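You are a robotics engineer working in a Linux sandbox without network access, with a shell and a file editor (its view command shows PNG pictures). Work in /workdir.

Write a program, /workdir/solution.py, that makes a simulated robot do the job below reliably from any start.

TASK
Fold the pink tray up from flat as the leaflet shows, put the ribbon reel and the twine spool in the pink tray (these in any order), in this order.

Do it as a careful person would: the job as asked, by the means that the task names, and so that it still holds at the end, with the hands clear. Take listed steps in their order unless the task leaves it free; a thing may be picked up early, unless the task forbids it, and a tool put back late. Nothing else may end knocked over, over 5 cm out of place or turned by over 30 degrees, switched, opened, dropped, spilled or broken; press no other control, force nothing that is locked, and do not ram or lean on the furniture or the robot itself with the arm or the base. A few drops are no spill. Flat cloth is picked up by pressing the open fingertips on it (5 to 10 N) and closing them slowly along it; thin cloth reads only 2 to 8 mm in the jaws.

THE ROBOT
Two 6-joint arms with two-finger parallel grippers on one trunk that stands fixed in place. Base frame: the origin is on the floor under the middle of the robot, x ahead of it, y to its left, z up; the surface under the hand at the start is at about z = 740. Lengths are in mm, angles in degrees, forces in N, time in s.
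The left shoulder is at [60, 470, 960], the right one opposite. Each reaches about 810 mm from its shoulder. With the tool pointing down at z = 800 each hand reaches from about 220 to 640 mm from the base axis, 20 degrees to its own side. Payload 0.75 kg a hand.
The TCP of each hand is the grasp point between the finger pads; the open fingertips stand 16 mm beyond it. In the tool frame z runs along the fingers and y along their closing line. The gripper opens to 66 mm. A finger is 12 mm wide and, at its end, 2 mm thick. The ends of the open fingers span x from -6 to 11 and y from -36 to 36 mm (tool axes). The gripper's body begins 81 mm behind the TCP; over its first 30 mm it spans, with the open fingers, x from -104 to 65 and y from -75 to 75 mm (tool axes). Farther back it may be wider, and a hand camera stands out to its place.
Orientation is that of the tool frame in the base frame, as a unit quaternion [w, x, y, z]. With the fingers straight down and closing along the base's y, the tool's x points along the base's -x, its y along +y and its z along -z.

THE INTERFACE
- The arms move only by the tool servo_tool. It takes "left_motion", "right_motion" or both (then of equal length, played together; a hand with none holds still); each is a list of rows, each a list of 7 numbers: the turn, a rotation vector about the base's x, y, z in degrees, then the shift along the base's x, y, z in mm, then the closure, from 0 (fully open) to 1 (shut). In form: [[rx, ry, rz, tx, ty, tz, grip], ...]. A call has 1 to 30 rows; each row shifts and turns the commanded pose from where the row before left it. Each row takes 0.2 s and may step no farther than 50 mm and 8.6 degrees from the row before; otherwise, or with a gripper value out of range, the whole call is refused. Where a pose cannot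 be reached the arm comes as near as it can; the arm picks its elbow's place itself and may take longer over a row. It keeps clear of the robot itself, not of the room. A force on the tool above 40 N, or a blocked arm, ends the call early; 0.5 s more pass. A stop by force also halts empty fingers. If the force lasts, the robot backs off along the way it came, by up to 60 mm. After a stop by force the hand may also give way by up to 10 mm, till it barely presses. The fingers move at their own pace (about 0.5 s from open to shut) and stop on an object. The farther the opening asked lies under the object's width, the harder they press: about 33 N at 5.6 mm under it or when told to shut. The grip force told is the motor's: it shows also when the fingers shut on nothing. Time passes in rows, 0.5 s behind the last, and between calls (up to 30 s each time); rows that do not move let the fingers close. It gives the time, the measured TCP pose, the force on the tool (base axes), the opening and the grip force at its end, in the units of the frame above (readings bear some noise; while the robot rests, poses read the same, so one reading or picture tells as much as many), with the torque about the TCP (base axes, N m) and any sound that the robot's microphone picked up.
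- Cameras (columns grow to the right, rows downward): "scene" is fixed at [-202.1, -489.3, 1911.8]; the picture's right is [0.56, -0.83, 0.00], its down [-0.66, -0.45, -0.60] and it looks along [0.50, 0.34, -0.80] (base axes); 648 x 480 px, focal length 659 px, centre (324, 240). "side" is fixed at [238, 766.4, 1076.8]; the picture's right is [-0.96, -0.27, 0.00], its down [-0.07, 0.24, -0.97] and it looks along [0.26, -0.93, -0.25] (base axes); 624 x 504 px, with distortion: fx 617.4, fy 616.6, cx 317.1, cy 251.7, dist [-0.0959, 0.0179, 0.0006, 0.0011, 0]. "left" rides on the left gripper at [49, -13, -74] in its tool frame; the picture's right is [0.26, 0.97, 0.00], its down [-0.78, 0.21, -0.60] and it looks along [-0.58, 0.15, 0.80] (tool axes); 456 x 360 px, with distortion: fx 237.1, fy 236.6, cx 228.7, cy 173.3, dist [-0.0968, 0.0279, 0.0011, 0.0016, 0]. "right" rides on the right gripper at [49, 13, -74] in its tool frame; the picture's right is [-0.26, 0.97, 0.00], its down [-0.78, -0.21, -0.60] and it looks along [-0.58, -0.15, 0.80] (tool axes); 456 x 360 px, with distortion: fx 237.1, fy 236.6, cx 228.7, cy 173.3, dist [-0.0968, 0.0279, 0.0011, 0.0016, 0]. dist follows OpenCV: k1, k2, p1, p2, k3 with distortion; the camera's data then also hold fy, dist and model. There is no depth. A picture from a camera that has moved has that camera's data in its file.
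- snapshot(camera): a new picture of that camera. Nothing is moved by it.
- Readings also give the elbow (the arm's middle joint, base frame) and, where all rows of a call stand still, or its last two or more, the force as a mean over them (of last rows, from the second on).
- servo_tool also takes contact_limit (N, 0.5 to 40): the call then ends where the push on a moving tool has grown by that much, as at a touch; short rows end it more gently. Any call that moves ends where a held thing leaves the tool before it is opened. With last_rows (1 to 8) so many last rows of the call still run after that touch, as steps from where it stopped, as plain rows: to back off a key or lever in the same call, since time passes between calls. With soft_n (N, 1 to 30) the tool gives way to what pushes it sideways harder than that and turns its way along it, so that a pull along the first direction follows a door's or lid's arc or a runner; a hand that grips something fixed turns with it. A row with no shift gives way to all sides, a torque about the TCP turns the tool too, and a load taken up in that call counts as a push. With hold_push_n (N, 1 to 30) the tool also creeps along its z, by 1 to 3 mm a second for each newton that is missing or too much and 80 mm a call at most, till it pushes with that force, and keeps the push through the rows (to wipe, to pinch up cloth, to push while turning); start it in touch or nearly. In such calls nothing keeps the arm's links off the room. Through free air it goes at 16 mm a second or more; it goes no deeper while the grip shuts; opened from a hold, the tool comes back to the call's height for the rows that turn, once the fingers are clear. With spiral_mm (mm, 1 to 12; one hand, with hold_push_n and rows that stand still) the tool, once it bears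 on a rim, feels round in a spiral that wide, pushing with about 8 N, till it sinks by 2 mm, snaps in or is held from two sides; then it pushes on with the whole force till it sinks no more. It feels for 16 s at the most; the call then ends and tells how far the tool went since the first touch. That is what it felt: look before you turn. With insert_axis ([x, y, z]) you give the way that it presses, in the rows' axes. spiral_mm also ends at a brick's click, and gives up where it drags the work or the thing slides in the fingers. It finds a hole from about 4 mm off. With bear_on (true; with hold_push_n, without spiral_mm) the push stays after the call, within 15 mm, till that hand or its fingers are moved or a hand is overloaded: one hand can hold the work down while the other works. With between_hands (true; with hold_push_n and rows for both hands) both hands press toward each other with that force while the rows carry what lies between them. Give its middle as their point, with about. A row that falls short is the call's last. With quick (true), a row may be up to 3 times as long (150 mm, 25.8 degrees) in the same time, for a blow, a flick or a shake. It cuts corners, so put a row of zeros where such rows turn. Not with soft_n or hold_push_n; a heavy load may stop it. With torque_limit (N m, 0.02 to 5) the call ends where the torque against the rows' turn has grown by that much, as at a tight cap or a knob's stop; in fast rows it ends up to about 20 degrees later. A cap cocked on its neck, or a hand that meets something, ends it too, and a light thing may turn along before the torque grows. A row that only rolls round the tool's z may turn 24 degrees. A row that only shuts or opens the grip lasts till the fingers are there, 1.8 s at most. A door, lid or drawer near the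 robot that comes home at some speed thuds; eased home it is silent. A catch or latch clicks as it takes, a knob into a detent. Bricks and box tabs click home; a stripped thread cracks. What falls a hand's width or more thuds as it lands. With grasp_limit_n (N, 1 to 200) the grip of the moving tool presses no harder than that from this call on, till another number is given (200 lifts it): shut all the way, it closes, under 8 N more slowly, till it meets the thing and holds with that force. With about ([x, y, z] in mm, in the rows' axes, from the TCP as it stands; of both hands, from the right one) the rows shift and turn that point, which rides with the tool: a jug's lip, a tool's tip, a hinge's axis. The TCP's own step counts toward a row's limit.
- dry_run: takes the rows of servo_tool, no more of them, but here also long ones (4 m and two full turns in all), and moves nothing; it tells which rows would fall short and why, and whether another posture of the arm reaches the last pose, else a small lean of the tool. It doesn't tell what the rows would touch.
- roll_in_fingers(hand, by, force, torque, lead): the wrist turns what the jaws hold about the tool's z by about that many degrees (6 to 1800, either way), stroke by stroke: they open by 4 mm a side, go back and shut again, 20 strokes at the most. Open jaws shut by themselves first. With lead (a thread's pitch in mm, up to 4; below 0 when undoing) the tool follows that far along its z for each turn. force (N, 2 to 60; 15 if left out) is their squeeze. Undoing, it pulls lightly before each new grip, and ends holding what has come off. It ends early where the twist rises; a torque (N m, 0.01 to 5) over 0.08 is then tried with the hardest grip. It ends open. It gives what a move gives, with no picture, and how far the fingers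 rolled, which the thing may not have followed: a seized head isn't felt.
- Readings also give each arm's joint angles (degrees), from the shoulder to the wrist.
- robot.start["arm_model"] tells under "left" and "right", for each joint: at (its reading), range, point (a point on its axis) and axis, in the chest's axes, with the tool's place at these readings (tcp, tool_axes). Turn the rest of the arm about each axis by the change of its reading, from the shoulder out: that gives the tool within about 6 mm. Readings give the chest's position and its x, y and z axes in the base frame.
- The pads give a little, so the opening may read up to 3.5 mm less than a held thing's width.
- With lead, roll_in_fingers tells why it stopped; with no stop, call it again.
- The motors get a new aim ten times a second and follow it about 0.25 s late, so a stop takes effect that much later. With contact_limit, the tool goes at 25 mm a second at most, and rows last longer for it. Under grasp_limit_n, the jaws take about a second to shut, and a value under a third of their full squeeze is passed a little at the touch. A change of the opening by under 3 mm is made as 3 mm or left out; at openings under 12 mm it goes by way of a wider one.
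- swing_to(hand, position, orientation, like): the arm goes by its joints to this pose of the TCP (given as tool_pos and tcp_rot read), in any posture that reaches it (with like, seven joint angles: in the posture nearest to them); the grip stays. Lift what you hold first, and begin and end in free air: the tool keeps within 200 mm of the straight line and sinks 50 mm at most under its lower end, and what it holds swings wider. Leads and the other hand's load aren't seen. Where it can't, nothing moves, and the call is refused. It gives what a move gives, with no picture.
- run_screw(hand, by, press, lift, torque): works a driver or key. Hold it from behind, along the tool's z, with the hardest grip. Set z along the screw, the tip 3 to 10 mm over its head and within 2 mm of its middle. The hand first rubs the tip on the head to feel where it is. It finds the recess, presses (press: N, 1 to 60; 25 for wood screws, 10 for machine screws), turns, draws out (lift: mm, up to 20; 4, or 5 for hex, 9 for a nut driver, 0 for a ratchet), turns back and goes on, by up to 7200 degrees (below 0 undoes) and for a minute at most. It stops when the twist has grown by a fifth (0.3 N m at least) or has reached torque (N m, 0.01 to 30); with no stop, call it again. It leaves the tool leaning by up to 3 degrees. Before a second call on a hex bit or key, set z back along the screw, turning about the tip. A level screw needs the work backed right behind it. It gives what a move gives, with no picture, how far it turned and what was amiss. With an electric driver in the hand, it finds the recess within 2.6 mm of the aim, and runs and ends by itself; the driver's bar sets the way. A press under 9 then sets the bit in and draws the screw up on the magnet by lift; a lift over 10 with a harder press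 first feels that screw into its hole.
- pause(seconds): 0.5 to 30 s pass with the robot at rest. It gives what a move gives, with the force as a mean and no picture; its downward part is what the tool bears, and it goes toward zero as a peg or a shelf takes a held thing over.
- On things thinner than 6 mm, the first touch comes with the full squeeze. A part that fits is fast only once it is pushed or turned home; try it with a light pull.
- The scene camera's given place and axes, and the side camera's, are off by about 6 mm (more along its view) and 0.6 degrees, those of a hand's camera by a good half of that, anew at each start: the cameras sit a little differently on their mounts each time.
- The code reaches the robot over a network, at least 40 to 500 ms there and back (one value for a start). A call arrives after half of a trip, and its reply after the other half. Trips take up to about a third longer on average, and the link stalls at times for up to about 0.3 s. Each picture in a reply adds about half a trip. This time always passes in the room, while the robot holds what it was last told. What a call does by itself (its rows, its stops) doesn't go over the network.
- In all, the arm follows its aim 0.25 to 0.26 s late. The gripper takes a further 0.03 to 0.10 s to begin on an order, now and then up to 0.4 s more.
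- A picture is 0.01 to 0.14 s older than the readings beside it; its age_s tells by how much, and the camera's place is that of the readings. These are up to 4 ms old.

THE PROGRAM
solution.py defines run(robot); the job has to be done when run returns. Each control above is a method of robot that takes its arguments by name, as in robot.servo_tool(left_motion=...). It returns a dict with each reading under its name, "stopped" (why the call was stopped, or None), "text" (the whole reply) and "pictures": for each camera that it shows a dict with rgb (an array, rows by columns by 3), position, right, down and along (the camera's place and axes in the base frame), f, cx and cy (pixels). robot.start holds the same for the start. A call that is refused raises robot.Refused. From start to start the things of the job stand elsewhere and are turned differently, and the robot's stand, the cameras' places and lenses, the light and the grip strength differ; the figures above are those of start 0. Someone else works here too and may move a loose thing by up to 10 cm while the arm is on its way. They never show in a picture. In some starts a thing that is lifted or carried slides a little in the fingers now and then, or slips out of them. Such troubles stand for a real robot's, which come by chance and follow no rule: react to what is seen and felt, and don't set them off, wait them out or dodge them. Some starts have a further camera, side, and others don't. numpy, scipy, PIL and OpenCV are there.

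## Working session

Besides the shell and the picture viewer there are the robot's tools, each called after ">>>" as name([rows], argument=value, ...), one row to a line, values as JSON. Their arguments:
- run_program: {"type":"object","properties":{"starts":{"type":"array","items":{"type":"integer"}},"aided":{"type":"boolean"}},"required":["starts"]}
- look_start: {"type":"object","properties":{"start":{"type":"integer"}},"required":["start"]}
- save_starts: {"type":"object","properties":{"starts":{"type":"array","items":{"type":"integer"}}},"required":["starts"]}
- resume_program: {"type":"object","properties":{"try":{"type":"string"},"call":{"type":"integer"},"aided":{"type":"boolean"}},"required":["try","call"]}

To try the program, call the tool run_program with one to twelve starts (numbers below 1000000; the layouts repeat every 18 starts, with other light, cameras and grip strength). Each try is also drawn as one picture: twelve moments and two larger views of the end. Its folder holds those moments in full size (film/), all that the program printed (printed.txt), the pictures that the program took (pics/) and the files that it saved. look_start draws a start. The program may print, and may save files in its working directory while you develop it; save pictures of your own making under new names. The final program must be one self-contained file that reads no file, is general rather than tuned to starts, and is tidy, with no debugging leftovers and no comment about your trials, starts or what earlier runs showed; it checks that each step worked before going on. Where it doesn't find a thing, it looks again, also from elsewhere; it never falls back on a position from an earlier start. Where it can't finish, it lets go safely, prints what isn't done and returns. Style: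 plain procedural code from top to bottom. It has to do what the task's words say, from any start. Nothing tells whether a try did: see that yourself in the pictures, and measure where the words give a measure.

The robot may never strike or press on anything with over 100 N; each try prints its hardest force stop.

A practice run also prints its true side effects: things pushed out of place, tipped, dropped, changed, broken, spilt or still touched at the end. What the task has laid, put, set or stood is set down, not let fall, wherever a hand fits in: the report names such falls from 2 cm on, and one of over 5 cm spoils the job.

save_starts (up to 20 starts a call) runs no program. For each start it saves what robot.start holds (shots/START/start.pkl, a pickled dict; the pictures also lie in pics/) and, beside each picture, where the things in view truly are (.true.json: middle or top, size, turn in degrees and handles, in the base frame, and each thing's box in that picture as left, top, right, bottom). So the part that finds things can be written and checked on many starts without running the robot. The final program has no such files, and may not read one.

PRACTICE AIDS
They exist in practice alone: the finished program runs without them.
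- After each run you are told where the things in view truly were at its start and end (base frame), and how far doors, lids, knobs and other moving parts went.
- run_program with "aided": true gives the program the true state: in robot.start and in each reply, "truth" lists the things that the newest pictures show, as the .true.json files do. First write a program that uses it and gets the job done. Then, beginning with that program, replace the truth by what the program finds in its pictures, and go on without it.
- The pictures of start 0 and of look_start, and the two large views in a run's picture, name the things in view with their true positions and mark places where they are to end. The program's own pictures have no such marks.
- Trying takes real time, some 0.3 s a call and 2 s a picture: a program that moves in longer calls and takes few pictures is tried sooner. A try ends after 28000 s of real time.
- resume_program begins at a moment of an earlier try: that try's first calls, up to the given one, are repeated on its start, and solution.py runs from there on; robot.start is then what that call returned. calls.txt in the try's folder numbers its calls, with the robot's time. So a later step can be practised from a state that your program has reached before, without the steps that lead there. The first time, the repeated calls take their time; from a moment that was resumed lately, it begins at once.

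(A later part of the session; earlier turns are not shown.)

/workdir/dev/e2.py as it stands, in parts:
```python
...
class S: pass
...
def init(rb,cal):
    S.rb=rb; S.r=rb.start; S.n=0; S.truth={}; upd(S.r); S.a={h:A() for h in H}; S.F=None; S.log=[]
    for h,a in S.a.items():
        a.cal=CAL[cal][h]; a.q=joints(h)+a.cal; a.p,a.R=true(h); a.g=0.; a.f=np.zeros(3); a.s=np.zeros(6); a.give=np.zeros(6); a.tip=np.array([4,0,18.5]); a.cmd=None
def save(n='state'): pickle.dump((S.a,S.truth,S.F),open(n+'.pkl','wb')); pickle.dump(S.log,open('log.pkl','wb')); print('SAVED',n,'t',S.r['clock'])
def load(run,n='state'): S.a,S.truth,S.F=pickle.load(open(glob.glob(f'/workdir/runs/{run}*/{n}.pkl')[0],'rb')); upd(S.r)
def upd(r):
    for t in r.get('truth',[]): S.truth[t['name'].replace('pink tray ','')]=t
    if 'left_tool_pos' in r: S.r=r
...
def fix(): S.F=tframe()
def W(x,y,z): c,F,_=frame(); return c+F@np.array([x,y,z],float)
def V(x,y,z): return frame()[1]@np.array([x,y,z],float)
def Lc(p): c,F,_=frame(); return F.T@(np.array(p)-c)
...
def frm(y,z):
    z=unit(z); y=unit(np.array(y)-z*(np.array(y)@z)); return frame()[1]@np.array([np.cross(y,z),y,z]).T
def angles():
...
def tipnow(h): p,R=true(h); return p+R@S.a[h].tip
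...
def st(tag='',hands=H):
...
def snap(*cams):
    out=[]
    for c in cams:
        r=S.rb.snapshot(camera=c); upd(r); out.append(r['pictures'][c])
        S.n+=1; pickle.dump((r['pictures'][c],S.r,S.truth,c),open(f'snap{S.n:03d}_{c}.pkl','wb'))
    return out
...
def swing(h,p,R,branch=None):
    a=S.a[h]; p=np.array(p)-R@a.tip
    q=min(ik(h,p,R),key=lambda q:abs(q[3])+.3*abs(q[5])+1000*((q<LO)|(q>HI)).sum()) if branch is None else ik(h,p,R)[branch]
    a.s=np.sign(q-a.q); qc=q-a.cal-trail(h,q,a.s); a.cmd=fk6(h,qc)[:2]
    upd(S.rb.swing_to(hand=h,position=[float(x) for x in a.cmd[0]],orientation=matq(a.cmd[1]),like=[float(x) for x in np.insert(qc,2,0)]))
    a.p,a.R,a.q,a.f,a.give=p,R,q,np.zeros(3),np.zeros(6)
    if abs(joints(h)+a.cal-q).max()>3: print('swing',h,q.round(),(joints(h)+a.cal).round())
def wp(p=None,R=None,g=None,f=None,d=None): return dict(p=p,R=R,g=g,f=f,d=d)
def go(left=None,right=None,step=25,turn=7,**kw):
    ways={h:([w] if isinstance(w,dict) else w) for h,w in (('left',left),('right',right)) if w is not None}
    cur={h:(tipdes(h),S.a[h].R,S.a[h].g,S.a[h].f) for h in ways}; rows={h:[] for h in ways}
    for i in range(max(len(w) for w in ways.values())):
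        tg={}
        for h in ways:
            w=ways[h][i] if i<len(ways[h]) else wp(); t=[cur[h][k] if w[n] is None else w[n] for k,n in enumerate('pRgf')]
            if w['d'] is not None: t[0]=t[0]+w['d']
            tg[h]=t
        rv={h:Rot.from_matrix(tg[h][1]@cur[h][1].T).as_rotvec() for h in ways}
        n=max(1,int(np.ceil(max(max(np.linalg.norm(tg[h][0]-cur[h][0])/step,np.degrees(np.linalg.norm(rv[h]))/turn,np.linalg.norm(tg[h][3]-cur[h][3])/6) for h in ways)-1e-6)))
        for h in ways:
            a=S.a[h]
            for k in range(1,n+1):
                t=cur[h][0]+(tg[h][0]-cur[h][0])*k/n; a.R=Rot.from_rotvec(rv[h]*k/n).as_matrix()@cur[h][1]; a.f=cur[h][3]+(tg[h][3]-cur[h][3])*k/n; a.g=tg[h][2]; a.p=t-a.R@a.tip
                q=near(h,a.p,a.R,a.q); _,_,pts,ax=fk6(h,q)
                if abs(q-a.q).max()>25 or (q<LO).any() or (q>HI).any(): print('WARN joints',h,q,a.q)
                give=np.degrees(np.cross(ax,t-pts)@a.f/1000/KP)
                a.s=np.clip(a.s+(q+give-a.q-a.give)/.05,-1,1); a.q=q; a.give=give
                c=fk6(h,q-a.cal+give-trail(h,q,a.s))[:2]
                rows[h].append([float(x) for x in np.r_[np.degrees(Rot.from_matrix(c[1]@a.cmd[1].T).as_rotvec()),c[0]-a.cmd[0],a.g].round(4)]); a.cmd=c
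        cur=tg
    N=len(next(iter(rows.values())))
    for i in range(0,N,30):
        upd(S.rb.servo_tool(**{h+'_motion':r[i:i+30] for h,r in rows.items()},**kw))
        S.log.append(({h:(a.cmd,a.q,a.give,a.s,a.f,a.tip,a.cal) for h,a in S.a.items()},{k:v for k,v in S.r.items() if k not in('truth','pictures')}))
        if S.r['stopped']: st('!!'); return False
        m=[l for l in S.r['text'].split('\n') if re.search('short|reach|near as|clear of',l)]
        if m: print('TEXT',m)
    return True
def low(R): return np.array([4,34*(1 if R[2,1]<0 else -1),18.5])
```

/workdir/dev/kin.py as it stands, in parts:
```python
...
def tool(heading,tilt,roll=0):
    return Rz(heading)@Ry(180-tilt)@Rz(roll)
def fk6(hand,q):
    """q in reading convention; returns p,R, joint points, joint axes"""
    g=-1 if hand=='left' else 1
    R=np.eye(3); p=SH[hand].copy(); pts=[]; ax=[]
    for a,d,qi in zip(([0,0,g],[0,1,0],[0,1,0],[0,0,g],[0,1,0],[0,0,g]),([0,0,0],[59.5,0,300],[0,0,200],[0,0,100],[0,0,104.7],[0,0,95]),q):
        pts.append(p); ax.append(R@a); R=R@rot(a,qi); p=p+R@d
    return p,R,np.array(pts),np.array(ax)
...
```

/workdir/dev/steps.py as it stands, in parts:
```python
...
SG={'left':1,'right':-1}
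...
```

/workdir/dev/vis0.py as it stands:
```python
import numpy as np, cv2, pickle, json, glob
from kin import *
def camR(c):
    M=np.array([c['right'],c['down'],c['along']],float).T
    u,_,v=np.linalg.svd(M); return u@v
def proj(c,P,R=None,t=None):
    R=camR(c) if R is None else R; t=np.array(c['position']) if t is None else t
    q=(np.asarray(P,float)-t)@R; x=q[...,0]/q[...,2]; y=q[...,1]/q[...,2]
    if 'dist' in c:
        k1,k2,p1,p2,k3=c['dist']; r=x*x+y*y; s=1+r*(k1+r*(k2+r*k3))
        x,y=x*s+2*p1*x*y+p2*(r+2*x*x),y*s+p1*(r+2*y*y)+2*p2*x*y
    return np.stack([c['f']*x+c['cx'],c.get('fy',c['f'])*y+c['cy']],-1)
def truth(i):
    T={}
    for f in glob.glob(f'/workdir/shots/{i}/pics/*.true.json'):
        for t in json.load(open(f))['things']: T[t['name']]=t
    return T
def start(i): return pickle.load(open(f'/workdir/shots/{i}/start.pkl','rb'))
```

```bash
cd /workdir; cat >> dev/steps.py <<'E'
def lift2(s,h,k,y,lean,tilt,N,to,P=20,step=2,first=True,dz=6,tl=None):
    fix()
    def Rt(t): return frm([SG[h],0,0],[-s*np.tan(np.radians(t)),-SG[h]*np.tan(np.radians(lean)),-1])
    R=Rt(tilt); S.a[h].tip=low(R)+[5*(lean>3),0,0]
    if first: swing(h,W(s*131,y,70),R)
    go(**{h:[wp(W(s*131,y,20),R,g=0.,f=np.zeros(3)),wp(W(s*131,y,8))]})
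    go(**{h:[wp(W(s*130,y,0)),wp(f=V(0,0,-dz))]},step=4)
    go(**{h:[wp(W(s*125,y,0),f=V(-s*N,0,-dz))],k:wp(f=V(s*N*.7,0,-P))},step=2); st(f'in N{N} tilt{tilt} lean{lean}',[h])
    def arc(a,r=58.5): return W(s*(66.4+r*np.cos(np.radians(a))),y,r*np.sin(np.radians(a)))
    def rad(a,n,t=0): a=np.radians(a); return V(-s*(n*np.cos(a)+t*np.sin(a)),0,-n*np.sin(a)+t*np.cos(a))
    go(**{h:[wp(f=V(-s*N,0,-dz*(1-i/3))) for i in (1,2,3)]})
    for i,a in enumerate(to):
        go(**{h:wp(arc(a),R=Rt(tl[i]) if tl else None,f=rad(a,N,min(a/10,1+a/40)))},step=step); w=angles()['f' if s>0 else 'n']; st(f'arc{a} {w}',[h])
        if w<a/3: break
    go(**{h:[wp(arc(a,72),f=V(0,0,0))],k:wp(f=V(0,0,-P))}); st('free',[h])
    return w>a/3
E
grep -n "" runs/023_start9/calls.txt | cut -c1-100 | sed -n 1,16p
cat > solution.py <<'E'
import sys; sys.path.insert(0,'/workdir/dev')
from steps import *
def run(robot):
    init(robot,9); load('023','b'); fix()
    lift2(1,'right','left',-90,0,12,10,[5,9,12,15,18,22,26,32,40],P=26) or \
    lift2(1,'right','left',-90,0,8,10,[5,6,12,15,18,22,26,32,40],P=26,tl=[8,20,20,20,20,20,20,20,20],first=False)
    snap('side','right')
    save()
E
```

```text
1:1 2.2 s swing_to
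2:2 4.1 s swing_to
3:3 6.0 s servo_tool
4:4 7.4 s servo_tool
5:5 11.8 s servo_tool
6:6 13.5 s servo_tool
7:7 15.2 s servo_tool
8:8 16.9 s swing_to
9:9 18.6 s servo_tool
10:10 20.5 s servo_tool
11:11 23.0 s swing_to
12:12 24.3 s servo_tool
13:13 25.8 s servo_tool
14:14 27.1 s servo_tool
15:15 28.4 s servo_tool
16:16 30.0 s pause
```

>>> resume_program(try="023_start9", call=10, aided=true)

```text
start 9: the program ran to its end; ended at 42 s after 17 calls; force stops 0; side effects: ct box is still touched; picture: runs/024_start9/film.png
truly, at the start (base frame, mm): pink tray middle [352.0, 71.0, 741.0], turned -97.0 degrees; ribbon reel middle [463.0, 372.0, 750.0], turned -128.0 degrees; pink tray inside top [356.0, 70.0, 743.0], turned -97.0 degrees; twine spool middle [458.0, -329.0, 755.0], turned 75.0 degrees; pink tray right inner wall middle [326.0, -129.0, 741.0], turned to 0.0 degrees (shut 90.0, open 0.0); pink tray right wall top middle [330.0, -97.0, 741.0], turned to 0.0 degrees (shut 90.0, open 0.0); pink tray right outer wall middle [334.0, -65.0, 741.0], turned to 0.0 degrees (shut 90.0, open 0.0); pink tray right back ear middle [428.0, -75.0, 741.0], turned to 0.0 degrees (shut 90.0, open 0.0); pink tray right front ear middle [241.0, -50.0, 741.0], turned to 0.0 degrees (shut 90.0, open 0.0); pink tray left outer wall middle [370.0, 207.0, 741.0], turned to 0.0 degrees (shut 90.0, open 0.0); pink tray left front ear middle [276.0, 217.0, 741.0], turned to 0.0 degrees (shut 90.0, open 0.0); pink tray front wall middle [257.0, 83.0, 741.0], turned to 0.0 degrees (shut 90.0, open 0.0); pink tray back wall middle [447.0, 59.0, 741.0], turned to 0.0 degrees (shut 90.0, open 0.0); pink tray left wall top middle [374.0, 239.0, 741.0], turned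 to 0.0 degrees (shut 90.0, open 0.0); pink tray left inner wall middle [378.0, 271.0, 741.0], turned to 0.0 degrees (shut 90.0, open 0.0); pink tray left back ear middle [463.0, 192.0, 741.0], turned to 0.0 degrees (shut 90.0, open 0.0)
truly, at the end (base frame, mm): pink tray middle [386.0, -25.0, 741.0], turned -93.0 degrees; ribbon reel middle [463.0, 372.0, 750.0], turned -128.0 degrees; pink tray inside top [390.0, -25.0, 743.0], turned -93.0 degrees; twine spool middle [458.0, -329.0, 755.0], turned 75.0 degrees; pink tray right back ear middle [472.0, -165.0, 748.0], turned to 0.0 degrees (shut 90.0, open 0.0); pink tray front wall middle [291.0, -20.0, 742.0], turned to 0.0 degrees (shut 90.0, open 0.0); pink tray right outer wall middle [378.0, -163.0, 742.0], turned to 0.0 degrees (shut 90.0, open 0.0); pink tray back wall middle [481.0, -31.0, 748.0], turned to 13.7 degrees (shut 90.0, open 0.0); pink tray right front ear middle [284.0, -154.0, 742.0], turned to 0.0 degrees (shut 90.0, open 0.0); pink tray right wall top middle [376.0, -195.0, 742.0], turned to 0.1 degrees (shut 90.0, open 0.0); pink tray right inner wall middle [375.0, -227.0, 742.0], turned to 0.0 degrees (shut 90.0, open 0.0); pink tray left outer wall middle [395.0, 112.0, 741.0], turned to 0.0 degrees (shut 90.0, open 0.0); pink tray left front ear middle [300.0, 115.0, 742.0], turned to 0.0 degrees (shut 90.0, open 0.0); pink tray left wall top middle [396.0, 144.0, 742.0], turned to 0.1 degrees (shut 90.0, open 0.0); pink tray left back ear middle [488.0, 104.0, 748.0], turned to 0.0 degrees (shut 90.0, open 0.0); card tray leaflet middle [700.0, 0.0, 873.0], turned -94.0 degrees
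truly, parts that move: pink tray right inner wall turns from 90 (shut) to 0 (open) degrees: 0 at the start, 0 to 0 on the way, 0 at the end; pink tray right wall top turns from 90 (shut) to 0 (open) degrees: 0 at the start, 0 to 0.1 on the way, 0.1 at the end; pink tray right outer wall turns from 90 (shut) to 0 (open) degrees: 0 at the start, 0 to 0 on the way, 0 at the end; pink tray right back ear turns from 90 (shut) to 0 (open) degrees: 0 at the start, 0 to 0 on the way, 0 at the end; pink tray right front ear turns from 90 (shut) to 0 (open) degrees: 0 at the start, 0 to 0 on the way, 0 at the end; pink tray left outer wall turns from 90 (shut) to 0 (open) degrees: 0 at the start, 0 to 0 on the way, 0 at the end; pink tray left front ear turns from 90 (shut) to 0 (open) degrees: 0 at the start, 0 to 0 on the way, 0 at the end; pink tray front wall turns from 90 (shut) to 0 (open) degrees: 0 at the start, 0 to 0 on the way, 0 at the end
in N10 tilt12 lean0 t27 @386,-24,741 y-93 |r [127 -91 2] e[2.3 -1 2.5] F[24 11 2]
arc5 3.9 t30 @386,-24,741 y-93 f=4 |r [127 -91 6] e[2.1 -1 0.9] F[21 7 -5]
arc9 8.5 t31 @386,-24,741 y-93 f=8 |r [126 -91 11] e[2.1 -0.9 1.9] F[21 6 -5]
arc12 10.4 t32 @386,-24,741 y-93 f=10 |r [126 -91 13] e[2.6 -0.9 0.9] F[24 10 -5]
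arc15 12.2 t34 @386,-24,741 y-93 f=12 |r [126 -91 15] e[2.7 -1 -0.5] F[23 9 -6]
arc18 15.3 t35 @386,-25,741 y-93 f=15 |r [125 -92 18] e[2.7 -1.8 0.1] F[25 11 -4]
arc22 19.4 t36 @386,-25,741 y-93 f=19 |r [123 -93 22] e[2.5 -2.5 -0.2] F[13 1 -4]
arc26 21.8 t37 @386,-25,741 y-93 f=22 |r [122 -93 24] e[2.6 -2.6 -1.9] F[23 8 -4]
arc32 26.5 t39 @386,-25,741 y-93 f=26 |r [120 -93 28] e[3.9 -2.8 -2.8] F[22 10 -3]
arc40 37.7 t40 @386,-25,741 y-93 f=38 |r [114 -93 38] e[3 -3.4 0 ] F[22 9 1]
free t42 @386,-25,741 y-93 f=14 |r [123 -88 46] e[1 1.7 -0.4] F[-11 -9 2]
SAVED state t 41.7
```

```bash
cd /workdir; cat >> dev/steps.py <<'E'
def probe(s,h,k,y,lean,tilt,hd,N,dz,P=26,first=False,top=11):
    fix(); key='f' if s>0 else 'n'
    R=Rz(hd)@frm([SG[h],0,0],[-s*np.tan(np.radians(tilt)),-SG[h]*np.tan(np.radians(lean)),-1]); S.a[h].tip=low(R)+[5*np.clip(lean/5,-1,1),0,0]
    if first: swing(h,W(s*132,y,70),R)
    def arc(a,r=58.5): return W(s*(66.4+r*np.cos(np.radians(a))),y,r*np.sin(np.radians(a)))
    def rad(a,n,t=0): a=np.radians(a); return V(-s*(n*np.cos(a)+t*np.sin(a)),0,-n*np.sin(a)+t*np.cos(a))
    go(**{h:[wp(W(s*133,y,15),R,g=0.,f=np.zeros(3)),wp(W(s*132,y,8))]})
    go(**{h:[wp(W(s*131,y,0)),wp(f=V(0,0,-dz)),wp(),wp(W(s*125,y,0),f=V(-s*N,0,-dz))],k:[wp()]*3+[wp(f=V(s*N*.7,0,-P))]},step=2)
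    z0=Lc(tipnow(h))
    go(**{h:[wp(f=V(-s*N,0,-dz*(1-i/3))) for i in (1,2,3)]+[wp(arc(a),f=rad(a,N,min(a/8,1+a/15))) for a in np.linspace(0,top,7)[1:]]},step=5)
    w=[angles()[key]]; z1=Lc(tipnow(h))
    for i in range(2): upd(S.rb.pause(seconds=1.5)); w.append(angles()[key])
    t=S.truth['pink tray']
    print(f'lean{lean} tilt{tilt} hd{hd} N{N} dz{dz}: tip {z0[0]:.1f},{z0[2]:.1f} rise {z1[2]-z0[2]:.1f} dy {z1[1]-y:.1f} ang',w,t['centre'][:2],t['yaw'])
    go(**{h:[wp(arc(top,70),f=V(0,0,0))],k:wp(f=V(0,0,-P))})
E
cat > solution.py <<'E'
import sys; sys.path.insert(0,'/workdir/dev')
from steps import *
def run(robot):
    init(robot,9); load('023','b'); fix()
    for i,c in enumerate([(0,12,0,10,6),(0,4,0,10,6),(0,-4,0,10,6),(0,18,0,10,6),(4,12,0,10,6),(-3,10,0,10,6),(0,12,5,10,6),(0,12,-5,10,6),(12,12,0,10,6),(22,12,0,10,6),(22,4,0,10,6),(22,22,0,10,6),(0,12,0,5,6),(0,12,0,10,2),(0,12,0,10,11),(0,12,0,14,6)]):
        try: probe(1,'right','left',-90,*c,first=i==0)
        except ValueError as e: print(c,e)
    save()
E
```

```text
(no output)
```

>>> resume_program(try="023_start9", call=10, aided=true)

```text
start 9: the program ran to its end; ended at 215 s after 97 calls; force stops 1, the hardest at 42 N; side effects: ct box is still touched; picture: runs/025_start9/film.png
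truly, at the start (base frame, mm): pink tray middle [352.0, 71.0, 741.0], turned -97.0 degrees; ribbon reel middle [463.0, 372.0, 750.0], turned -128.0 degrees; pink tray inside top [356.0, 70.0, 743.0], turned -97.0 degrees; twine spool middle [458.0, -329.0, 755.0], turned 75.0 degrees; pink tray right inner wall middle [326.0, -129.0, 741.0], turned to 0.0 degrees (shut 90.0, open 0.0); pink tray right wall top middle [330.0, -97.0, 741.0], turned to 0.0 degrees (shut 90.0, open 0.0); pink tray right outer wall middle [334.0, -65.0, 741.0], turned to 0.0 degrees (shut 90.0, open 0.0); pink tray right back ear middle [428.0, -75.0, 741.0], turned to 0.0 degrees (shut 90.0, open 0.0); pink tray right front ear middle [241.0, -50.0, 741.0], turned to 0.0 degrees (shut 90.0, open 0.0); pink tray left outer wall middle [370.0, 207.0, 741.0], turned to 0.0 degrees (shut 90.0, open 0.0); pink tray left front ear middle [276.0, 217.0, 741.0], turned to 0.0 degrees (shut 90.0, open 0.0); pink tray front wall middle [257.0, 83.0, 741.0], turned to 0.0 degrees (shut 90.0, open 0.0); pink tray back wall middle [447.0, 59.0, 741.0], turned to 0.0 degrees (shut 90.0, open 0.0); pink tray left wall top middle [374.0, 239.0, 741.0], turned to 0.0 degrees (shut 90.0, open 0.0); pink tray left inner wall middle [378.0, 271.0, 741.0], turned to 0.0 degrees (shut 90.0, open 0.0); pink tray left back ear middle [463.0, 192.0, 741.0], turned to 0.0 degrees (shut 90.0, open 0.0)
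truly, at the end (base frame, mm): pink tray middle [321.0, -23.0, 741.0], turned -97.0 degrees; ribbon reel middle [463.0, 372.0, 750.0], turned -128.0 degrees; pink tray inside top [325.0, -24.0, 743.0], turned -97.0 degrees; twine spool middle [458.0, -329.0, 755.0], turned 75.0 degrees; pink tray right back ear middle [397.0, -169.0, 742.0], turned to 0.0 degrees (shut 90.0, open 0.0); pink tray right outer wall middle [303.0, -160.0, 742.0], turned to 0.0 degrees (shut 90.0, open 0.0); pink tray back wall middle [416.0, -36.0, 742.0], turned to 0.0 degrees (shut 90.0, open 0.0); pink tray right wall top middle [299.0, -192.0, 742.0], turned to 0.1 degrees (shut 90.0, open 0.0); pink tray front wall middle [226.0, -11.0, 742.0], turned to 0.0 degrees (shut 90.0, open 0.0); pink tray right front ear middle [210.0, -145.0, 742.0], turned to 0.0 degrees (shut 90.0, open 0.0); pink tray right inner wall middle [295.0, -223.0, 742.0], turned to 0.0 degrees (shut 90.0, open 0.0); pink tray left outer wall middle [339.0, 113.0, 741.0], turned to -0.0 degrees (shut 90.0, open 0.0); pink tray left back ear middle [432.0, 98.0, 742.0], turned to 0.0 degrees (shut 90.0, open 0.0); pink tray left front ear middle [245.0, 123.0, 742.0], turned to 0.0 degrees (shut 90.0, open 0.0); pink tray left wall top middle [343.0, 145.0, 742.0], turned to 0.1 degrees (shut 90.0, open 0.0); pink tray left inner wall middle [347.0, 177.0, 742.0], turned to -0.0 degrees (shut 90.0, open 0.0)
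truly, parts that move: pink tray right inner wall turns from 90 (shut) to 0 (open) degrees: 0 at the start, 0 to 0 on the way, 0 at the end; pink tray right wall top turns from 90 (shut) to 0 (open) degrees: 0 at the start, 0 to 0.1 on the way, 0.1 at the end; pink tray right outer wall turns from 90 (shut) to 0 (open) degrees: 0 at the start, 0 to 0 on the way, 0 at the end; pink tray right back ear turns from 90 (shut) to 0 (open) degrees: 0 at the start, 0 to 0 on the way, 0 at the end; pink tray right front ear turns from 90 (shut) to 0 (open) degrees: 0 at the start, 0 to 0 on the way, 0 at the end; pink tray left outer wall turns from 90 (shut) to 0 (open) degrees: 0 at the start, 0 to 0.1 on the way, -0 at the end; pink tray left front ear turns from 90 (shut) to 0 (open) degrees: 0 at the start, 0 to 0 on the way, 0 at the end; pink tray front wall turns from 90 (shut) to 0 (open) degrees: 0 at the start, 0 to 0 on the way, 0 at the end
!! t28 @385,-24,741 y-93 |l [-29 -50 2] e[0.5 -0 -0.7] F[-1 1 2] |r [126 -90 3] e[2 -0.3 -8.1] F[-9 -8 2] STOP stopped in row 2 (left hand): the force on the tool passed its limit a
lean0 tilt12 hd0 N10 dz6: tip 127.2,2.5 rise 0.5 dy -0.3 ang [0.1, 0.1, 0.1] [385.0, -24.0] -93.0
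lean0 tilt4 hd0 N10 dz6: tip 155.7,3.0 rise -0.9 dy -9.0 ang [-0.0, -0.0, -0.0] [345.0, -17.0] -95.0
lean0 tilt-4 hd0 N10 dz6: tip 161.5,2.8 rise -0.5 dy -11.4 ang [0.0, 0.0, 0.0] [345.0, -19.0] -95.0
lean0 tilt18 hd0 N10 dz6: tip 163.6,2.8 rise 0.2 dy -11.4 ang [0.0, 0.0, 0.0] [345.0, -19.0] -95.0
lean4 tilt12 hd0 N10 dz6: tip 165.6,2.7 rise -0.3 dy -12.7 ang [0.0, 0.0, 0.0] [343.0, -20.0] -95.0
lean-3 tilt10 hd0 N10 dz6: tip 162.0,2.2 rise 0.0 dy -11.6 ang [0.0, 0.0, 0.0] [341.0, -21.0] -95.0
lean0 tilt12 hd5 N10 dz6: tip 164.6,2.9 rise -0.7 dy -13.1 ang [0.0, 0.0, 0.0] [340.0, -22.0] -95.0
lean0 tilt12 hd-5 N10 dz6: tip 162.5,2.1 rise 0.7 dy -11.2 ang [0.0, 0.0, 0.0] [339.0, -23.0] -96.0
lean12 tilt12 hd0 N10 dz6: tip 165.3,2.7 rise -0.5 dy -15.5 ang [0.0, 0.0, 0.0] [337.0, -23.0] -96.0
lean22 tilt12 hd0 N10 dz6: tip 164.4,2.7 rise -0.2 dy -18.7 ang [0.0, 0.0, 0.0] [335.0, -25.0] -96.0
lean22 tilt4 hd0 N10 dz6: tip 163.6,2.2 rise 0.3 dy -20.1 ang [-0.0, -0.0, -0.0] [324.0, -22.0] -97.0
lean22 tilt22 hd0 N10 dz6: tip 166.9,3.0 rise -0.2 dy -18.7 ang [0.0, 0.0, 0.0] [323.0, -22.0] -97.0
lean0 tilt12 hd0 N5 dz6: tip 169.5,2.8 rise -0.4 dy -12.2 ang [0.0, 0.0, 0.0] [322.0, -23.0] -97.0
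lean0 tilt12 hd0 N10 dz2: tip 162.6,1.9 rise 0.2 dy -13.0 ang [0.0, 0.0, 0.0] [322.0, -23.0] -97.0
lean0 tilt12 hd0 N10 dz11: tip 169.5,2.3 rise -0.2 dy -11.7 ang [0.0, 0.0, 0.0] [322.0, -23.0] -97.0
lean0 tilt12 hd0 N14 dz6: tip 159.2,2.5 rise -0.5 dy -10.1 ang [0.0, 0.0, 0.0] [321.0, -23.0] -97.0
SAVED state t 214.9
```

```bash
cd /workdir; sed -i "s/if S.r\['stopped'\]: st('!!'); return False/if S.r['stopped']: st('!!'); print(S.r['stopped']); raise RuntimeError('stopped')/" dev/e2.py
sed -i "s/def probe(s,h,k,y,lean,tilt,hd,N,dz,P=26/def probe(s,h,k,y,lean,tilt,hd,N,dz,P=19/" dev/steps.py
cat > solution.py <<'E'
import sys; sys.path.insert(0,'/workdir/dev')
from steps import *
def run(robot):
    init(robot,9); load('023','b'); fix()
    go(left=wp(f=V(0,0,-19)))
    for i,c in enumerate([(0,12,0,10,6),(0,4,0,10,6),(0,-4,0,10,6),(0,18,0,10,6),(4,12,0,10,6),(-3,10,0,10,6),(0,12,5,10,6),(0,12,-5,10,6),(12,12,0,10,6),(22,12,0,10,6),(22,4,0,10,6),(22,22,0,10,6),(0,12,0,5,6),(0,12,0,10,2),(0,12,0,10,11),(0,12,0,14,6)]):
        try: probe(1,'right','left',-90,*c,first=i==0)
        except ValueError as e: print(c,e)
    st('end')
    save()
E
```

```text
(no output)
```

>>> resume_program(try="023_start9", call=10, aided=true)

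```text
start 9: the program ran to its end; ended at 218 s after 98 calls; force stops 0; side effects: ct box is still touched; picture: runs/026_start9/film.png
truly, at the start (base frame, mm): pink tray middle [352.0, 71.0, 741.0], turned -97.0 degrees; ribbon reel middle [463.0, 372.0, 750.0], turned -128.0 degrees; pink tray inside top [356.0, 70.0, 743.0], turned -97.0 degrees; twine spool middle [458.0, -329.0, 755.0], turned 75.0 degrees; pink tray right inner wall middle [326.0, -129.0, 741.0], turned to 0.0 degrees (shut 90.0, open 0.0); pink tray right wall top middle [330.0, -97.0, 741.0], turned to 0.0 degrees (shut 90.0, open 0.0); pink tray right outer wall middle [334.0, -65.0, 741.0], turned to 0.0 degrees (shut 90.0, open 0.0); pink tray right back ear middle [428.0, -75.0, 741.0], turned to 0.0 degrees (shut 90.0, open 0.0); pink tray right front ear middle [241.0, -50.0, 741.0], turned to 0.0 degrees (shut 90.0, open 0.0); pink tray left outer wall middle [370.0, 207.0, 741.0], turned to 0.0 degrees (shut 90.0, open 0.0); pink tray left front ear middle [276.0, 217.0, 741.0], turned to 0.0 degrees (shut 90.0, open 0.0); pink tray front wall middle [257.0, 83.0, 741.0], turned to 0.0 degrees (shut 90.0, open 0.0); pink tray back wall middle [447.0, 59.0, 741.0], turned to 0.0 degrees (shut 90.0, open 0.0); pink tray left wall top middle [374.0, 239.0, 741.0], turned to 0.0 degrees (shut 90.0, open 0.0); pink tray left inner wall middle [378.0, 271.0, 741.0], turned to 0.0 degrees (shut 90.0, open 0.0); pink tray left back ear middle [463.0, 192.0, 741.0], turned to 0.0 degrees (shut 90.0, open 0.0)
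truly, at the end (base frame, mm): pink tray middle [354.0, -17.0, 741.0], turned -115.0 degrees; ribbon reel middle [463.0, 372.0, 750.0], turned -128.0 degrees; pink tray inside top [357.0, -18.0, 743.0], turned -115.0 degrees; twine spool middle [458.0, -329.0, 755.0], turned 75.0 degrees; pink tray right back ear middle [381.0, -179.0, 742.0], turned to 0.0 degrees (shut 90.0, open 0.0); pink tray back wall middle [440.0, -57.0, 742.0], turned to 0.8 degrees (shut 90.0, open 0.0); pink tray right outer wall middle [295.0, -141.0, 742.0], turned to 0.0 degrees (shut 90.0, open 0.0); pink tray front wall middle [267.0, 24.0, 742.0], turned to 0.0 degrees (shut 90.0, open 0.0); pink tray right wall top middle [281.0, -170.0, 742.0], turned to 0.0 degrees (shut 90.0, open 0.0); pink tray right front ear middle [211.0, -98.0, 742.0], turned to 0.1 degrees (shut 90.0, open 0.0); pink tray right inner wall middle [268.0, -199.0, 742.0], turned to -0.0 degrees (shut 90.0, open 0.0); pink tray left outer wall middle [412.0, 108.0, 742.0], turned to 0.3 degrees (shut 90.0, open 0.0); pink tray left back ear middle [496.0, 65.0, 742.0], turned to 0.1 degrees (shut 90.0, open 0.0); pink tray left wall top middle [426.0, 137.0, 742.0], turned to 0.1 degrees (shut 90.0, open 0.0); pink tray left front ear middle [326.0, 145.0, 742.0], turned to 0.1 degrees (shut 90.0, open 0.0); pink tray left inner wall middle [439.0, 166.0, 742.0], turned to 0.0 degrees (shut 90.0, open 0.0)
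truly, parts that move: pink tray right inner wall turns from 90 (shut) to 0 (open) degrees: 0 at the start, 0 to 0 on the way, -0 at the end; pink tray right wall top turns from 90 (shut) to 0 (open) degrees: 0 at the start, 0 to 0.1 on the way, 0 at the end; pink tray right outer wall turns from 90 (shut) to 0 (open) degrees: 0 at the start, 0 to 0.1 on the way, 0 at the end; pink tray right back ear turns from 90 (shut) to 0 (open) degrees: 0 at the start, 0 to 0 on the way, 0 at the end; pink tray right front ear turns from 90 (shut) to 0 (open) degrees: 0 at the start, 0 to 0.1 on the way, 0.1 at the end; pink tray left outer wall turns from 90 (shut) to 0 (open) degrees: 0 at the start, 0 to 0.3 on the way, 0.3 at the end; pink tray left front ear turns from 90 (shut) to 0 (open) degrees: 0 at the start, 0 to 0.1 on the way, 0.1 at the end; pink tray front wall turns from 90 (shut) to 0 (open) degrees: 0 at the start, 0 to 0 on the way, 0 at the end
lean0 tilt12 hd0 N10 dz6: tip 126.0,2.6 rise 4.8 dy -3.3 ang [4.9, 5.3, 5.6] [383.0, -23.0] -94.0
lean0 tilt4 hd0 N10 dz6: tip 125.5,2.4 rise 6.7 dy -3.0 ang [7.6, 8.0, 8.3] [382.0, -24.0] -95.0
lean0 tilt-4 hd0 N10 dz6: tip 125.4,3.2 rise 4.0 dy -2.8 ang [3.9, 4.5, 5.0] [380.0, -24.0] -97.0
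lean0 tilt18 hd0 N10 dz6: tip 126.9,3.5 rise 5.6 dy -0.6 ang [6.4, 7.0, 7.3] [379.0, -24.0] -98.0
lean4 tilt12 hd0 N10 dz6: tip 125.3,2.3 rise 6.8 dy -2.0 ang [7.0, 7.4, 7.7] [379.0, -25.0] -99.0
lean-3 tilt10 hd0 N10 dz6: tip 125.6,2.0 rise 6.9 dy -2.6 ang [6.0, 6.5, 7.0] [378.0, -25.0] -100.0
lean0 tilt12 hd5 N10 dz6: tip 123.5,2.8 rise 4.2 dy -0.5 ang [4.3, 4.6, 4.9] [371.0, -22.0] -101.0
lean0 tilt12 hd-5 N10 dz6: tip 124.1,2.5 rise 3.6 dy -4.4 ang [4.2, 4.5, 4.8] [368.0, -21.0] -103.0
lean12 tilt12 hd0 N10 dz6: tip 124.1,2.2 rise 4.7 dy -4.3 ang [4.8, 5.2, 5.5] [365.0, -22.0] -105.0
lean22 tilt12 hd0 N10 dz6: tip 125.4,2.7 rise 3.9 dy -5.2 ang [4.5, 4.8, 5.1] [364.0, -22.0] -106.0
lean22 tilt4 hd0 N10 dz6: tip 125.5,2.4 rise 4.1 dy -5.3 ang [4.9, 5.1, 5.3] [363.0, -23.0] -107.0
lean22 tilt22 hd0 N10 dz6: tip 124.8,3.5 rise 4.2 dy -3.8 ang [4.8, 5.0, 5.2] [362.0, -23.0] -108.0
lean0 tilt12 hd0 N5 dz6: tip 129.1,2.3 rise 5.6 dy -1.5 ang [6.0, 6.3, 6.6] [361.0, -23.0] -108.0
lean0 tilt12 hd0 N10 dz2: tip 124.4,1.6 rise 5.6 dy -1.9 ang [4.7, 5.0, 5.4] [359.0, -23.0] -110.0
lean0 tilt12 hd0 N10 dz11: tip 125.8,2.2 rise 5.1 dy -2.5 ang [5.7, 6.0, 6.3] [358.0, -22.0] -111.0
lean0 tilt12 hd0 N14 dz6: tip 124.4,2.0 rise 3.2 dy -2.3 ang [3.1, 3.4, 3.6] [354.0, -17.0] -115.0
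end t218 @354,-17,741 y-115 f=1 |l [24 -37 1] e[9.9 12 -1.7] F[5 1 22] |r [137 -89 14] e[1.9 1.3 0.2] F[-4 -7 2]
SAVED state t 217.7
```

```bash
cd /workdir; cat > solution.py <<'E'
import sys; sys.path.insert(0,'/workdir/dev')
from steps import *
def run(robot):
    init(robot,9); load('019','a'); fix()
    c=robot.snapshot(camera='side')['pictures']['side']; print(c['position'],c['along'],c['right'])
    p=np.array(c['position'])+np.array(c['along'])*520+[0,0,-70]; print(p)
    go(right=wp(d=V(0,-150,60)))
    hd=np.degrees(np.arctan2(c['along'][1],c['along'][0]))
    for roll,g in ((0,0),(90,0),(180,1),(-90,1)):
        S.a['left'].tip=np.zeros(3); swing('left',p,tool(hd,0,roll*.97)); go(left=[wp(g=float(g))]*3); snap('side')
    save()
E
```

```text
(no output)
```

>>> resume_program(try="019_start9", call=6, aided=true)

```text
start 9: the program crashed; ended at 16 s after 2 calls; force stops 0; side effects: none; picture: runs/027_start9/film.png
truly, at the start (base frame, mm): pink tray middle [352.0, 71.0, 741.0], turned -97.0 degrees; ribbon reel middle [463.0, 372.0, 750.0], turned -128.0 degrees; pink tray inside top [356.0, 70.0, 743.0], turned -97.0 degrees; twine spool middle [458.0, -329.0, 755.0], turned 75.0 degrees; pink tray right inner wall middle [326.0, -129.0, 741.0], turned to 0.0 degrees (shut 90.0, open 0.0); pink tray right wall top middle [330.0, -97.0, 741.0], turned to 0.0 degrees (shut 90.0, open 0.0); pink tray right outer wall middle [334.0, -65.0, 741.0], turned to 0.0 degrees (shut 90.0, open 0.0); pink tray right back ear middle [428.0, -75.0, 741.0], turned to 0.0 degrees (shut 90.0, open 0.0); pink tray right front ear middle [241.0, -50.0, 741.0], turned to 0.0 degrees (shut 90.0, open 0.0); pink tray left outer wall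 middle [370.0, 207.0, 741.0], turned to 0.0 degrees (shut 90.0, open 0.0); pink tray left front ear middle [276.0, 217.0, 741.0], turned to 0.0 degrees (shut 90.0, open 0.0); pink tray front wall middle [257.0, 83.0, 741.0], turned to 0.0 degrees (shut 90.0, open 0.0); pink tray back wall middle [447.0, 59.0, 741.0], turned to 0.0 degrees (shut 90.0, open 0.0); pink tray left wall top middle [374.0, 239.0, 741.0], turned to 0.0 degrees (shut 90.0, open 0.0); pink tray left inner wall middle [378.0, 271.0, 741.0], turned to 0.0 degrees (shut 90.0, open 0.0); pink tray left back ear middle [463.0, 192.0, 741.0], turned to 0.0 degrees (shut 90.0, open 0.0)
truly, at the end (base frame, mm): pink tray middle [386.0, -24.0, 742.0], turned -93.0 degrees; ribbon reel middle [463.0, 372.0, 750.0], turned -128.0 degrees; pink tray inside top [390.0, -24.0, 743.0], turned -93.0 degrees; twine spool middle [458.0, -329.0, 755.0], turned 75.0 degrees; pink tray left outer wall middle [392.0, 114.0, 741.0], turned to -0.0 degrees (shut 90.0, open 0.0); pink tray left wall top middle [394.0, 146.0, 742.0], turned to 0.1 degrees (shut 90.0, open 0.0); pink tray left inner wall middle [395.0, 178.0, 742.0], turned to 0.0 degrees (shut 90.0, open 0.0); pink tray left back ear middle [486.0, 107.0, 742.0], turned to 0.0 degrees (shut 90.0, open 0.0); pink tray left front ear middle [298.0, 115.0, 742.0], turned to 0.0 degrees (shut 90.0, open 0.0); pink tray back wall middle [482.0, -28.0, 742.0], turned to 0.0 degrees (shut 90.0, open 0.0); pink tray front wall middle [291.0, -19.0, 742.0], turned to 0.0 degrees (shut 90.0, open 0.0); pink tray right inner wall middle [377.0, -225.0, 742.0], turned to 0.0 degrees (shut 90.0, open 0.0); pink tray right wall top middle [378.0, -193.0, 742.0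], turned to 0.1 degrees (shut 90.0, open 0.0); pink tray right outer wall middle [380.0, -161.0, 741.0], turned to -0.0 degrees (shut 90.0, open 0.0); pink tray right back ear middle [474.0, -162.0, 742.0], turned to 0.0 degrees (shut 90.0, open 0.0); pink tray right front ear middle [286.0, -154.0, 742.0], turned to 0.0 degrees (shut 90.0, open 0.0)
truly, parts that move: pink tray right inner wall turns from 90 (shut) to 0 (open) degrees: 0 at the start, 0 to 0 on the way, 0 at the end; pink tray right wall top turns from 90 (shut) to 0 (open) degrees: 0 at the start, 0 to 0.1 on the way, 0.1 at the end; pink tray right outer wall turns from 90 (shut) to 0 (open) degrees: 0 at the start, 0 to 0 on the way, -0 at the end; pink tray right back ear turns from 90 (shut) to 0 (open) degrees: 0 at the start, 0 to 0 on the way, 0 at the end; pink tray right front ear turns from 90 (shut) to 0 (open) degrees: 0 at the start, 0 to 0 on the way, 0 at the end; pink tray left outer wall turns from 90 (shut) to 0 (open) degrees: 0 at the start, 0 to 0 on the way, -0 at the end; pink tray left front ear turns from 90 (shut) to 0 (open) degrees: 0 at the start, 0 to 0 on the way, 0 at the end; pink tray front wall turns from 90 (shut) to 0 (open) degrees: 0 at the start, 0 to 0 on the way, 0 at the end
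[  91.6 -732.9 1249.5] [ 0.4  0.8 -0.5] [ 0.9 -0.4  0. ]
[ 292.1 -314.1  945.3]
Traceback (most recent call last):
  File "solution.py", line 10, in run
    S.a['left'].tip=np.zeros(3); swing('left',p,tool(hd,0,roll*.97)); go(left=[wp(g=float(g))]*3); snap('side')
                                 ~~~~~^^^^^^^^^^^^^^^^^^^^^^^^^^^^^^
  File "/workdir/dev/e2.py", line 69, in swing
    q=min(ik(h,p,R),key=lambda q:abs(q[3])+.3*abs(q[5])+1000*((q<LO)|(q>HI)).sum()) if branch is None else ik(h,p,R)[branch]
      ~~~^^^^^^^^^^^^^^^^^^^^^^^^^^^^^^^^^^^^^^^^^^^^^^^^^^^^^^^^^^^^^^^^^^^^^^^^^^
ValueError: min() iterable argument is empty
```

```bash
cd /workdir; cat > solution.py <<'E'
import sys; sys.path.insert(0,'/workdir/dev')
from steps import *
def run(robot):
    init(robot,9); load('019','a'); fix()
    p=np.array([300,-290,860.])
    for roll,g in ((0,0),(-90,0),(-90,1),(90,1)):
        S.a['right'].tip=np.zeros(3); swing('right',p,tool(63,0,roll)); go(right=[wp(g=float(g))]*3); snap('side')
    save()
E
```

```text
(no output)
```

>>> resume_program(try="019_start9", call=6)

```text
start 9: the program ran to its end; ended at 28 s after 12 calls; force stops 0; side effects: none; picture: runs/028_start9/film.png
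truly, at the start (base frame, mm): pink tray middle [352.0, 71.0, 741.0], turned -97.0 degrees; ribbon reel middle [463.0, 372.0, 750.0], turned -128.0 degrees; pink tray inside top [356.0, 70.0, 743.0], turned -97.0 degrees; twine spool middle [458.0, -329.0, 755.0], turned 75.0 degrees; pink tray right inner wall middle [326.0, -129.0, 741.0], turned to 0.0 degrees (shut 90.0, open 0.0); pink tray right wall top middle [330.0, -97.0, 741.0], turned to 0.0 degrees (shut 90.0, open 0.0); pink tray right outer wall middle [334.0, -65.0, 741.0], turned to 0.0 degrees (shut 90.0, open 0.0); pink tray right back ear middle [428.0, -75.0, 741.0], turned to 0.0 degrees (shut 90.0, open 0.0); pink tray right front ear middle [241.0, -50.0, 741.0], turned to 0.0 degrees (shut 90.0, open 0.0); pink tray left outer wall middle [370.0, 207.0, 741.0], turned to 0.0 degrees (shut 90.0, open 0.0); pink tray left front ear middle [276.0, 217.0, 741.0], turned to 0.0 degrees (shut 90.0, open 0.0); pink tray front wall middle [257.0, 83.0, 741.0], turned to 0.0 degrees (shut 90.0, open 0.0); pink tray back wall middle [447.0, 59.0, 741.0], turned to 0.0 degrees (shut 90.0, open 0.0); pink tray left wall top middle [374.0, 239.0, 741.0], turned to 0.0 degrees (shut 90.0, open 0.0); pink tray left inner wall middle [378.0, 271.0, 741.0], turned to 0.0 degrees (shut 90.0, open 0.0); pink tray left back ear middle [463.0, 192.0, 741.0], turned to 0.0 degrees (shut 90.0, open 0.0)
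truly, at the end (base frame, mm): pink tray middle [386.0, -24.0, 742.0], turned -93.0 degrees; ribbon reel middle [463.0, 372.0, 750.0], turned -128.0 degrees; pink tray inside top [390.0, -24.0, 743.0], turned -93.0 degrees; twine spool middle [458.0, -329.0, 755.0], turned 75.0 degrees; pink tray left outer wall middle [392.0, 114.0, 741.0], turned to -0.0 degrees (shut 90.0, open 0.0); pink tray left wall top middle [394.0, 146.0, 742.0], turned to 0.1 degrees (shut 90.0, open 0.0); pink tray left inner wall middle [395.0, 178.0, 742.0], turned to 0.0 degrees (shut 90.0, open 0.0); pink tray left back ear middle [486.0, 107.0, 742.0], turned to 0.0 degrees (shut 90.0, open 0.0); pink tray right inner wall middle [377.0, -225.0, 742.0], turned to 0.0 degrees (shut 90.0, open 0.0); pink tray left front ear middle [298.0, 115.0, 742.0], turned to 0.0 degrees (shut 90.0, open 0.0); pink tray right wall top middle [378.0, -193.0, 742.0], turned to 0.1 degrees (shut 90.0, open 0.0); pink tray right front ear middle [286.0, -154.0, 742.0], turned to 0.0 degrees (shut 90.0, open 0.0); pink tray back wall middle [482.0, -28.0, 742.0], turned to 0.0 degrees (shut 90.0, open 0.0); pink tray front wall middle [291.0, -19.0, 742.0], turned to 0.0 degrees (shut 90.0, open 0.0); pink tray right outer wall middle [380.0, -161.0, 741.0], turned to -0.0 degrees (shut 90.0, open 0.0); pink tray right back ear middle [474.0, -162.0, 742.0], turned to 0.0 degrees (shut 90.0, open 0.0)
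truly, parts that move: pink tray right inner wall turns from 90 (shut) to 0 (open) degrees: 0 at the start, 0 to 0 on the way, 0 at the end; pink tray right wall top turns from 90 (shut) to 0 (open) degrees: 0 at the start, 0 to 0.1 on the way, 0.1 at the end; pink tray right outer wall turns from 90 (shut) to 0 (open) degrees: 0 at the start, 0 to 0 on the way, -0 at the end; pink tray right back ear turns from 90 (shut) to 0 (open) degrees: 0 at the start, 0 to 0 on the way, 0 at the end; pink tray right front ear turns from 90 (shut) to 0 (open) degrees: 0 at the start, 0 to 0 on the way, 0 at the end; pink tray left outer wall turns from 90 (shut) to 0 (open) degrees: 0 at the start, 0 to 0 on the way, -0 at the end; pink tray left front ear turns from 90 (shut) to 0 (open) degrees: 0 at the start, 0 to 0 on the way, 0 at the end; pink tray front wall turns from 90 (shut) to 0 (open) degrees: 0 at the start, 0 to 0 on the way, 0 at the end
SAVED state t 27.8
```

```bash
cd /workdir; cat > tmp/g.py <<'E'
import sys; sys.path.insert(0,'/workdir/dev')
from vis0 import *
cal=np.array([-2.39,-0.96,0.46,6.35,1.11,-2.37]); ims=[]
for f in sorted(glob.glob('runs/028*/snap*.pkl')):
    c,r,_,_=pickle.load(open(f,'rb')); p,R,_,_=fk6('right',np.delete(r['right_joint angles'],2)+cal)
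    ctr=proj(c,p+R@[0,0,-90]).astype(int); x0,y0=max(ctr[0]-130,0),max(ctr[1]-150,0)
    im=c['rgb'][y0:y0+300,x0:x0+260,::-1]; im=(255*(im/255.)**.6).astype(np.uint8); im=cv2.resize(im,(520,600),interpolation=cv2.INTER_CUBIC)
    def L(a,b,col): cv2.line(im,*[tuple(((proj(c,p+R@np.array(k))-[x0,y0])*2).astype(int)) for k in (a,b)],col,1)
    for z in (-81,):
        L([-104,-75,z],[65,-75,z],(0,255,0));L([-104,75,z],[65,75,z],(0,255,0));L([-104,-75,z],[-104,75,z],(255,0,0));L([65,-75,z],[65,75,z],(0,0,255))
    L([0,0,18],[0,0,-200],(0,255,255))
    ims.append(im)
cv2.imwrite('tmp/a.png',np.vstack([np.hstack(ims[:2]),np.hstack(ims[2:])]))
E
python3 tmp/g.py
```

```text
(no output)
```

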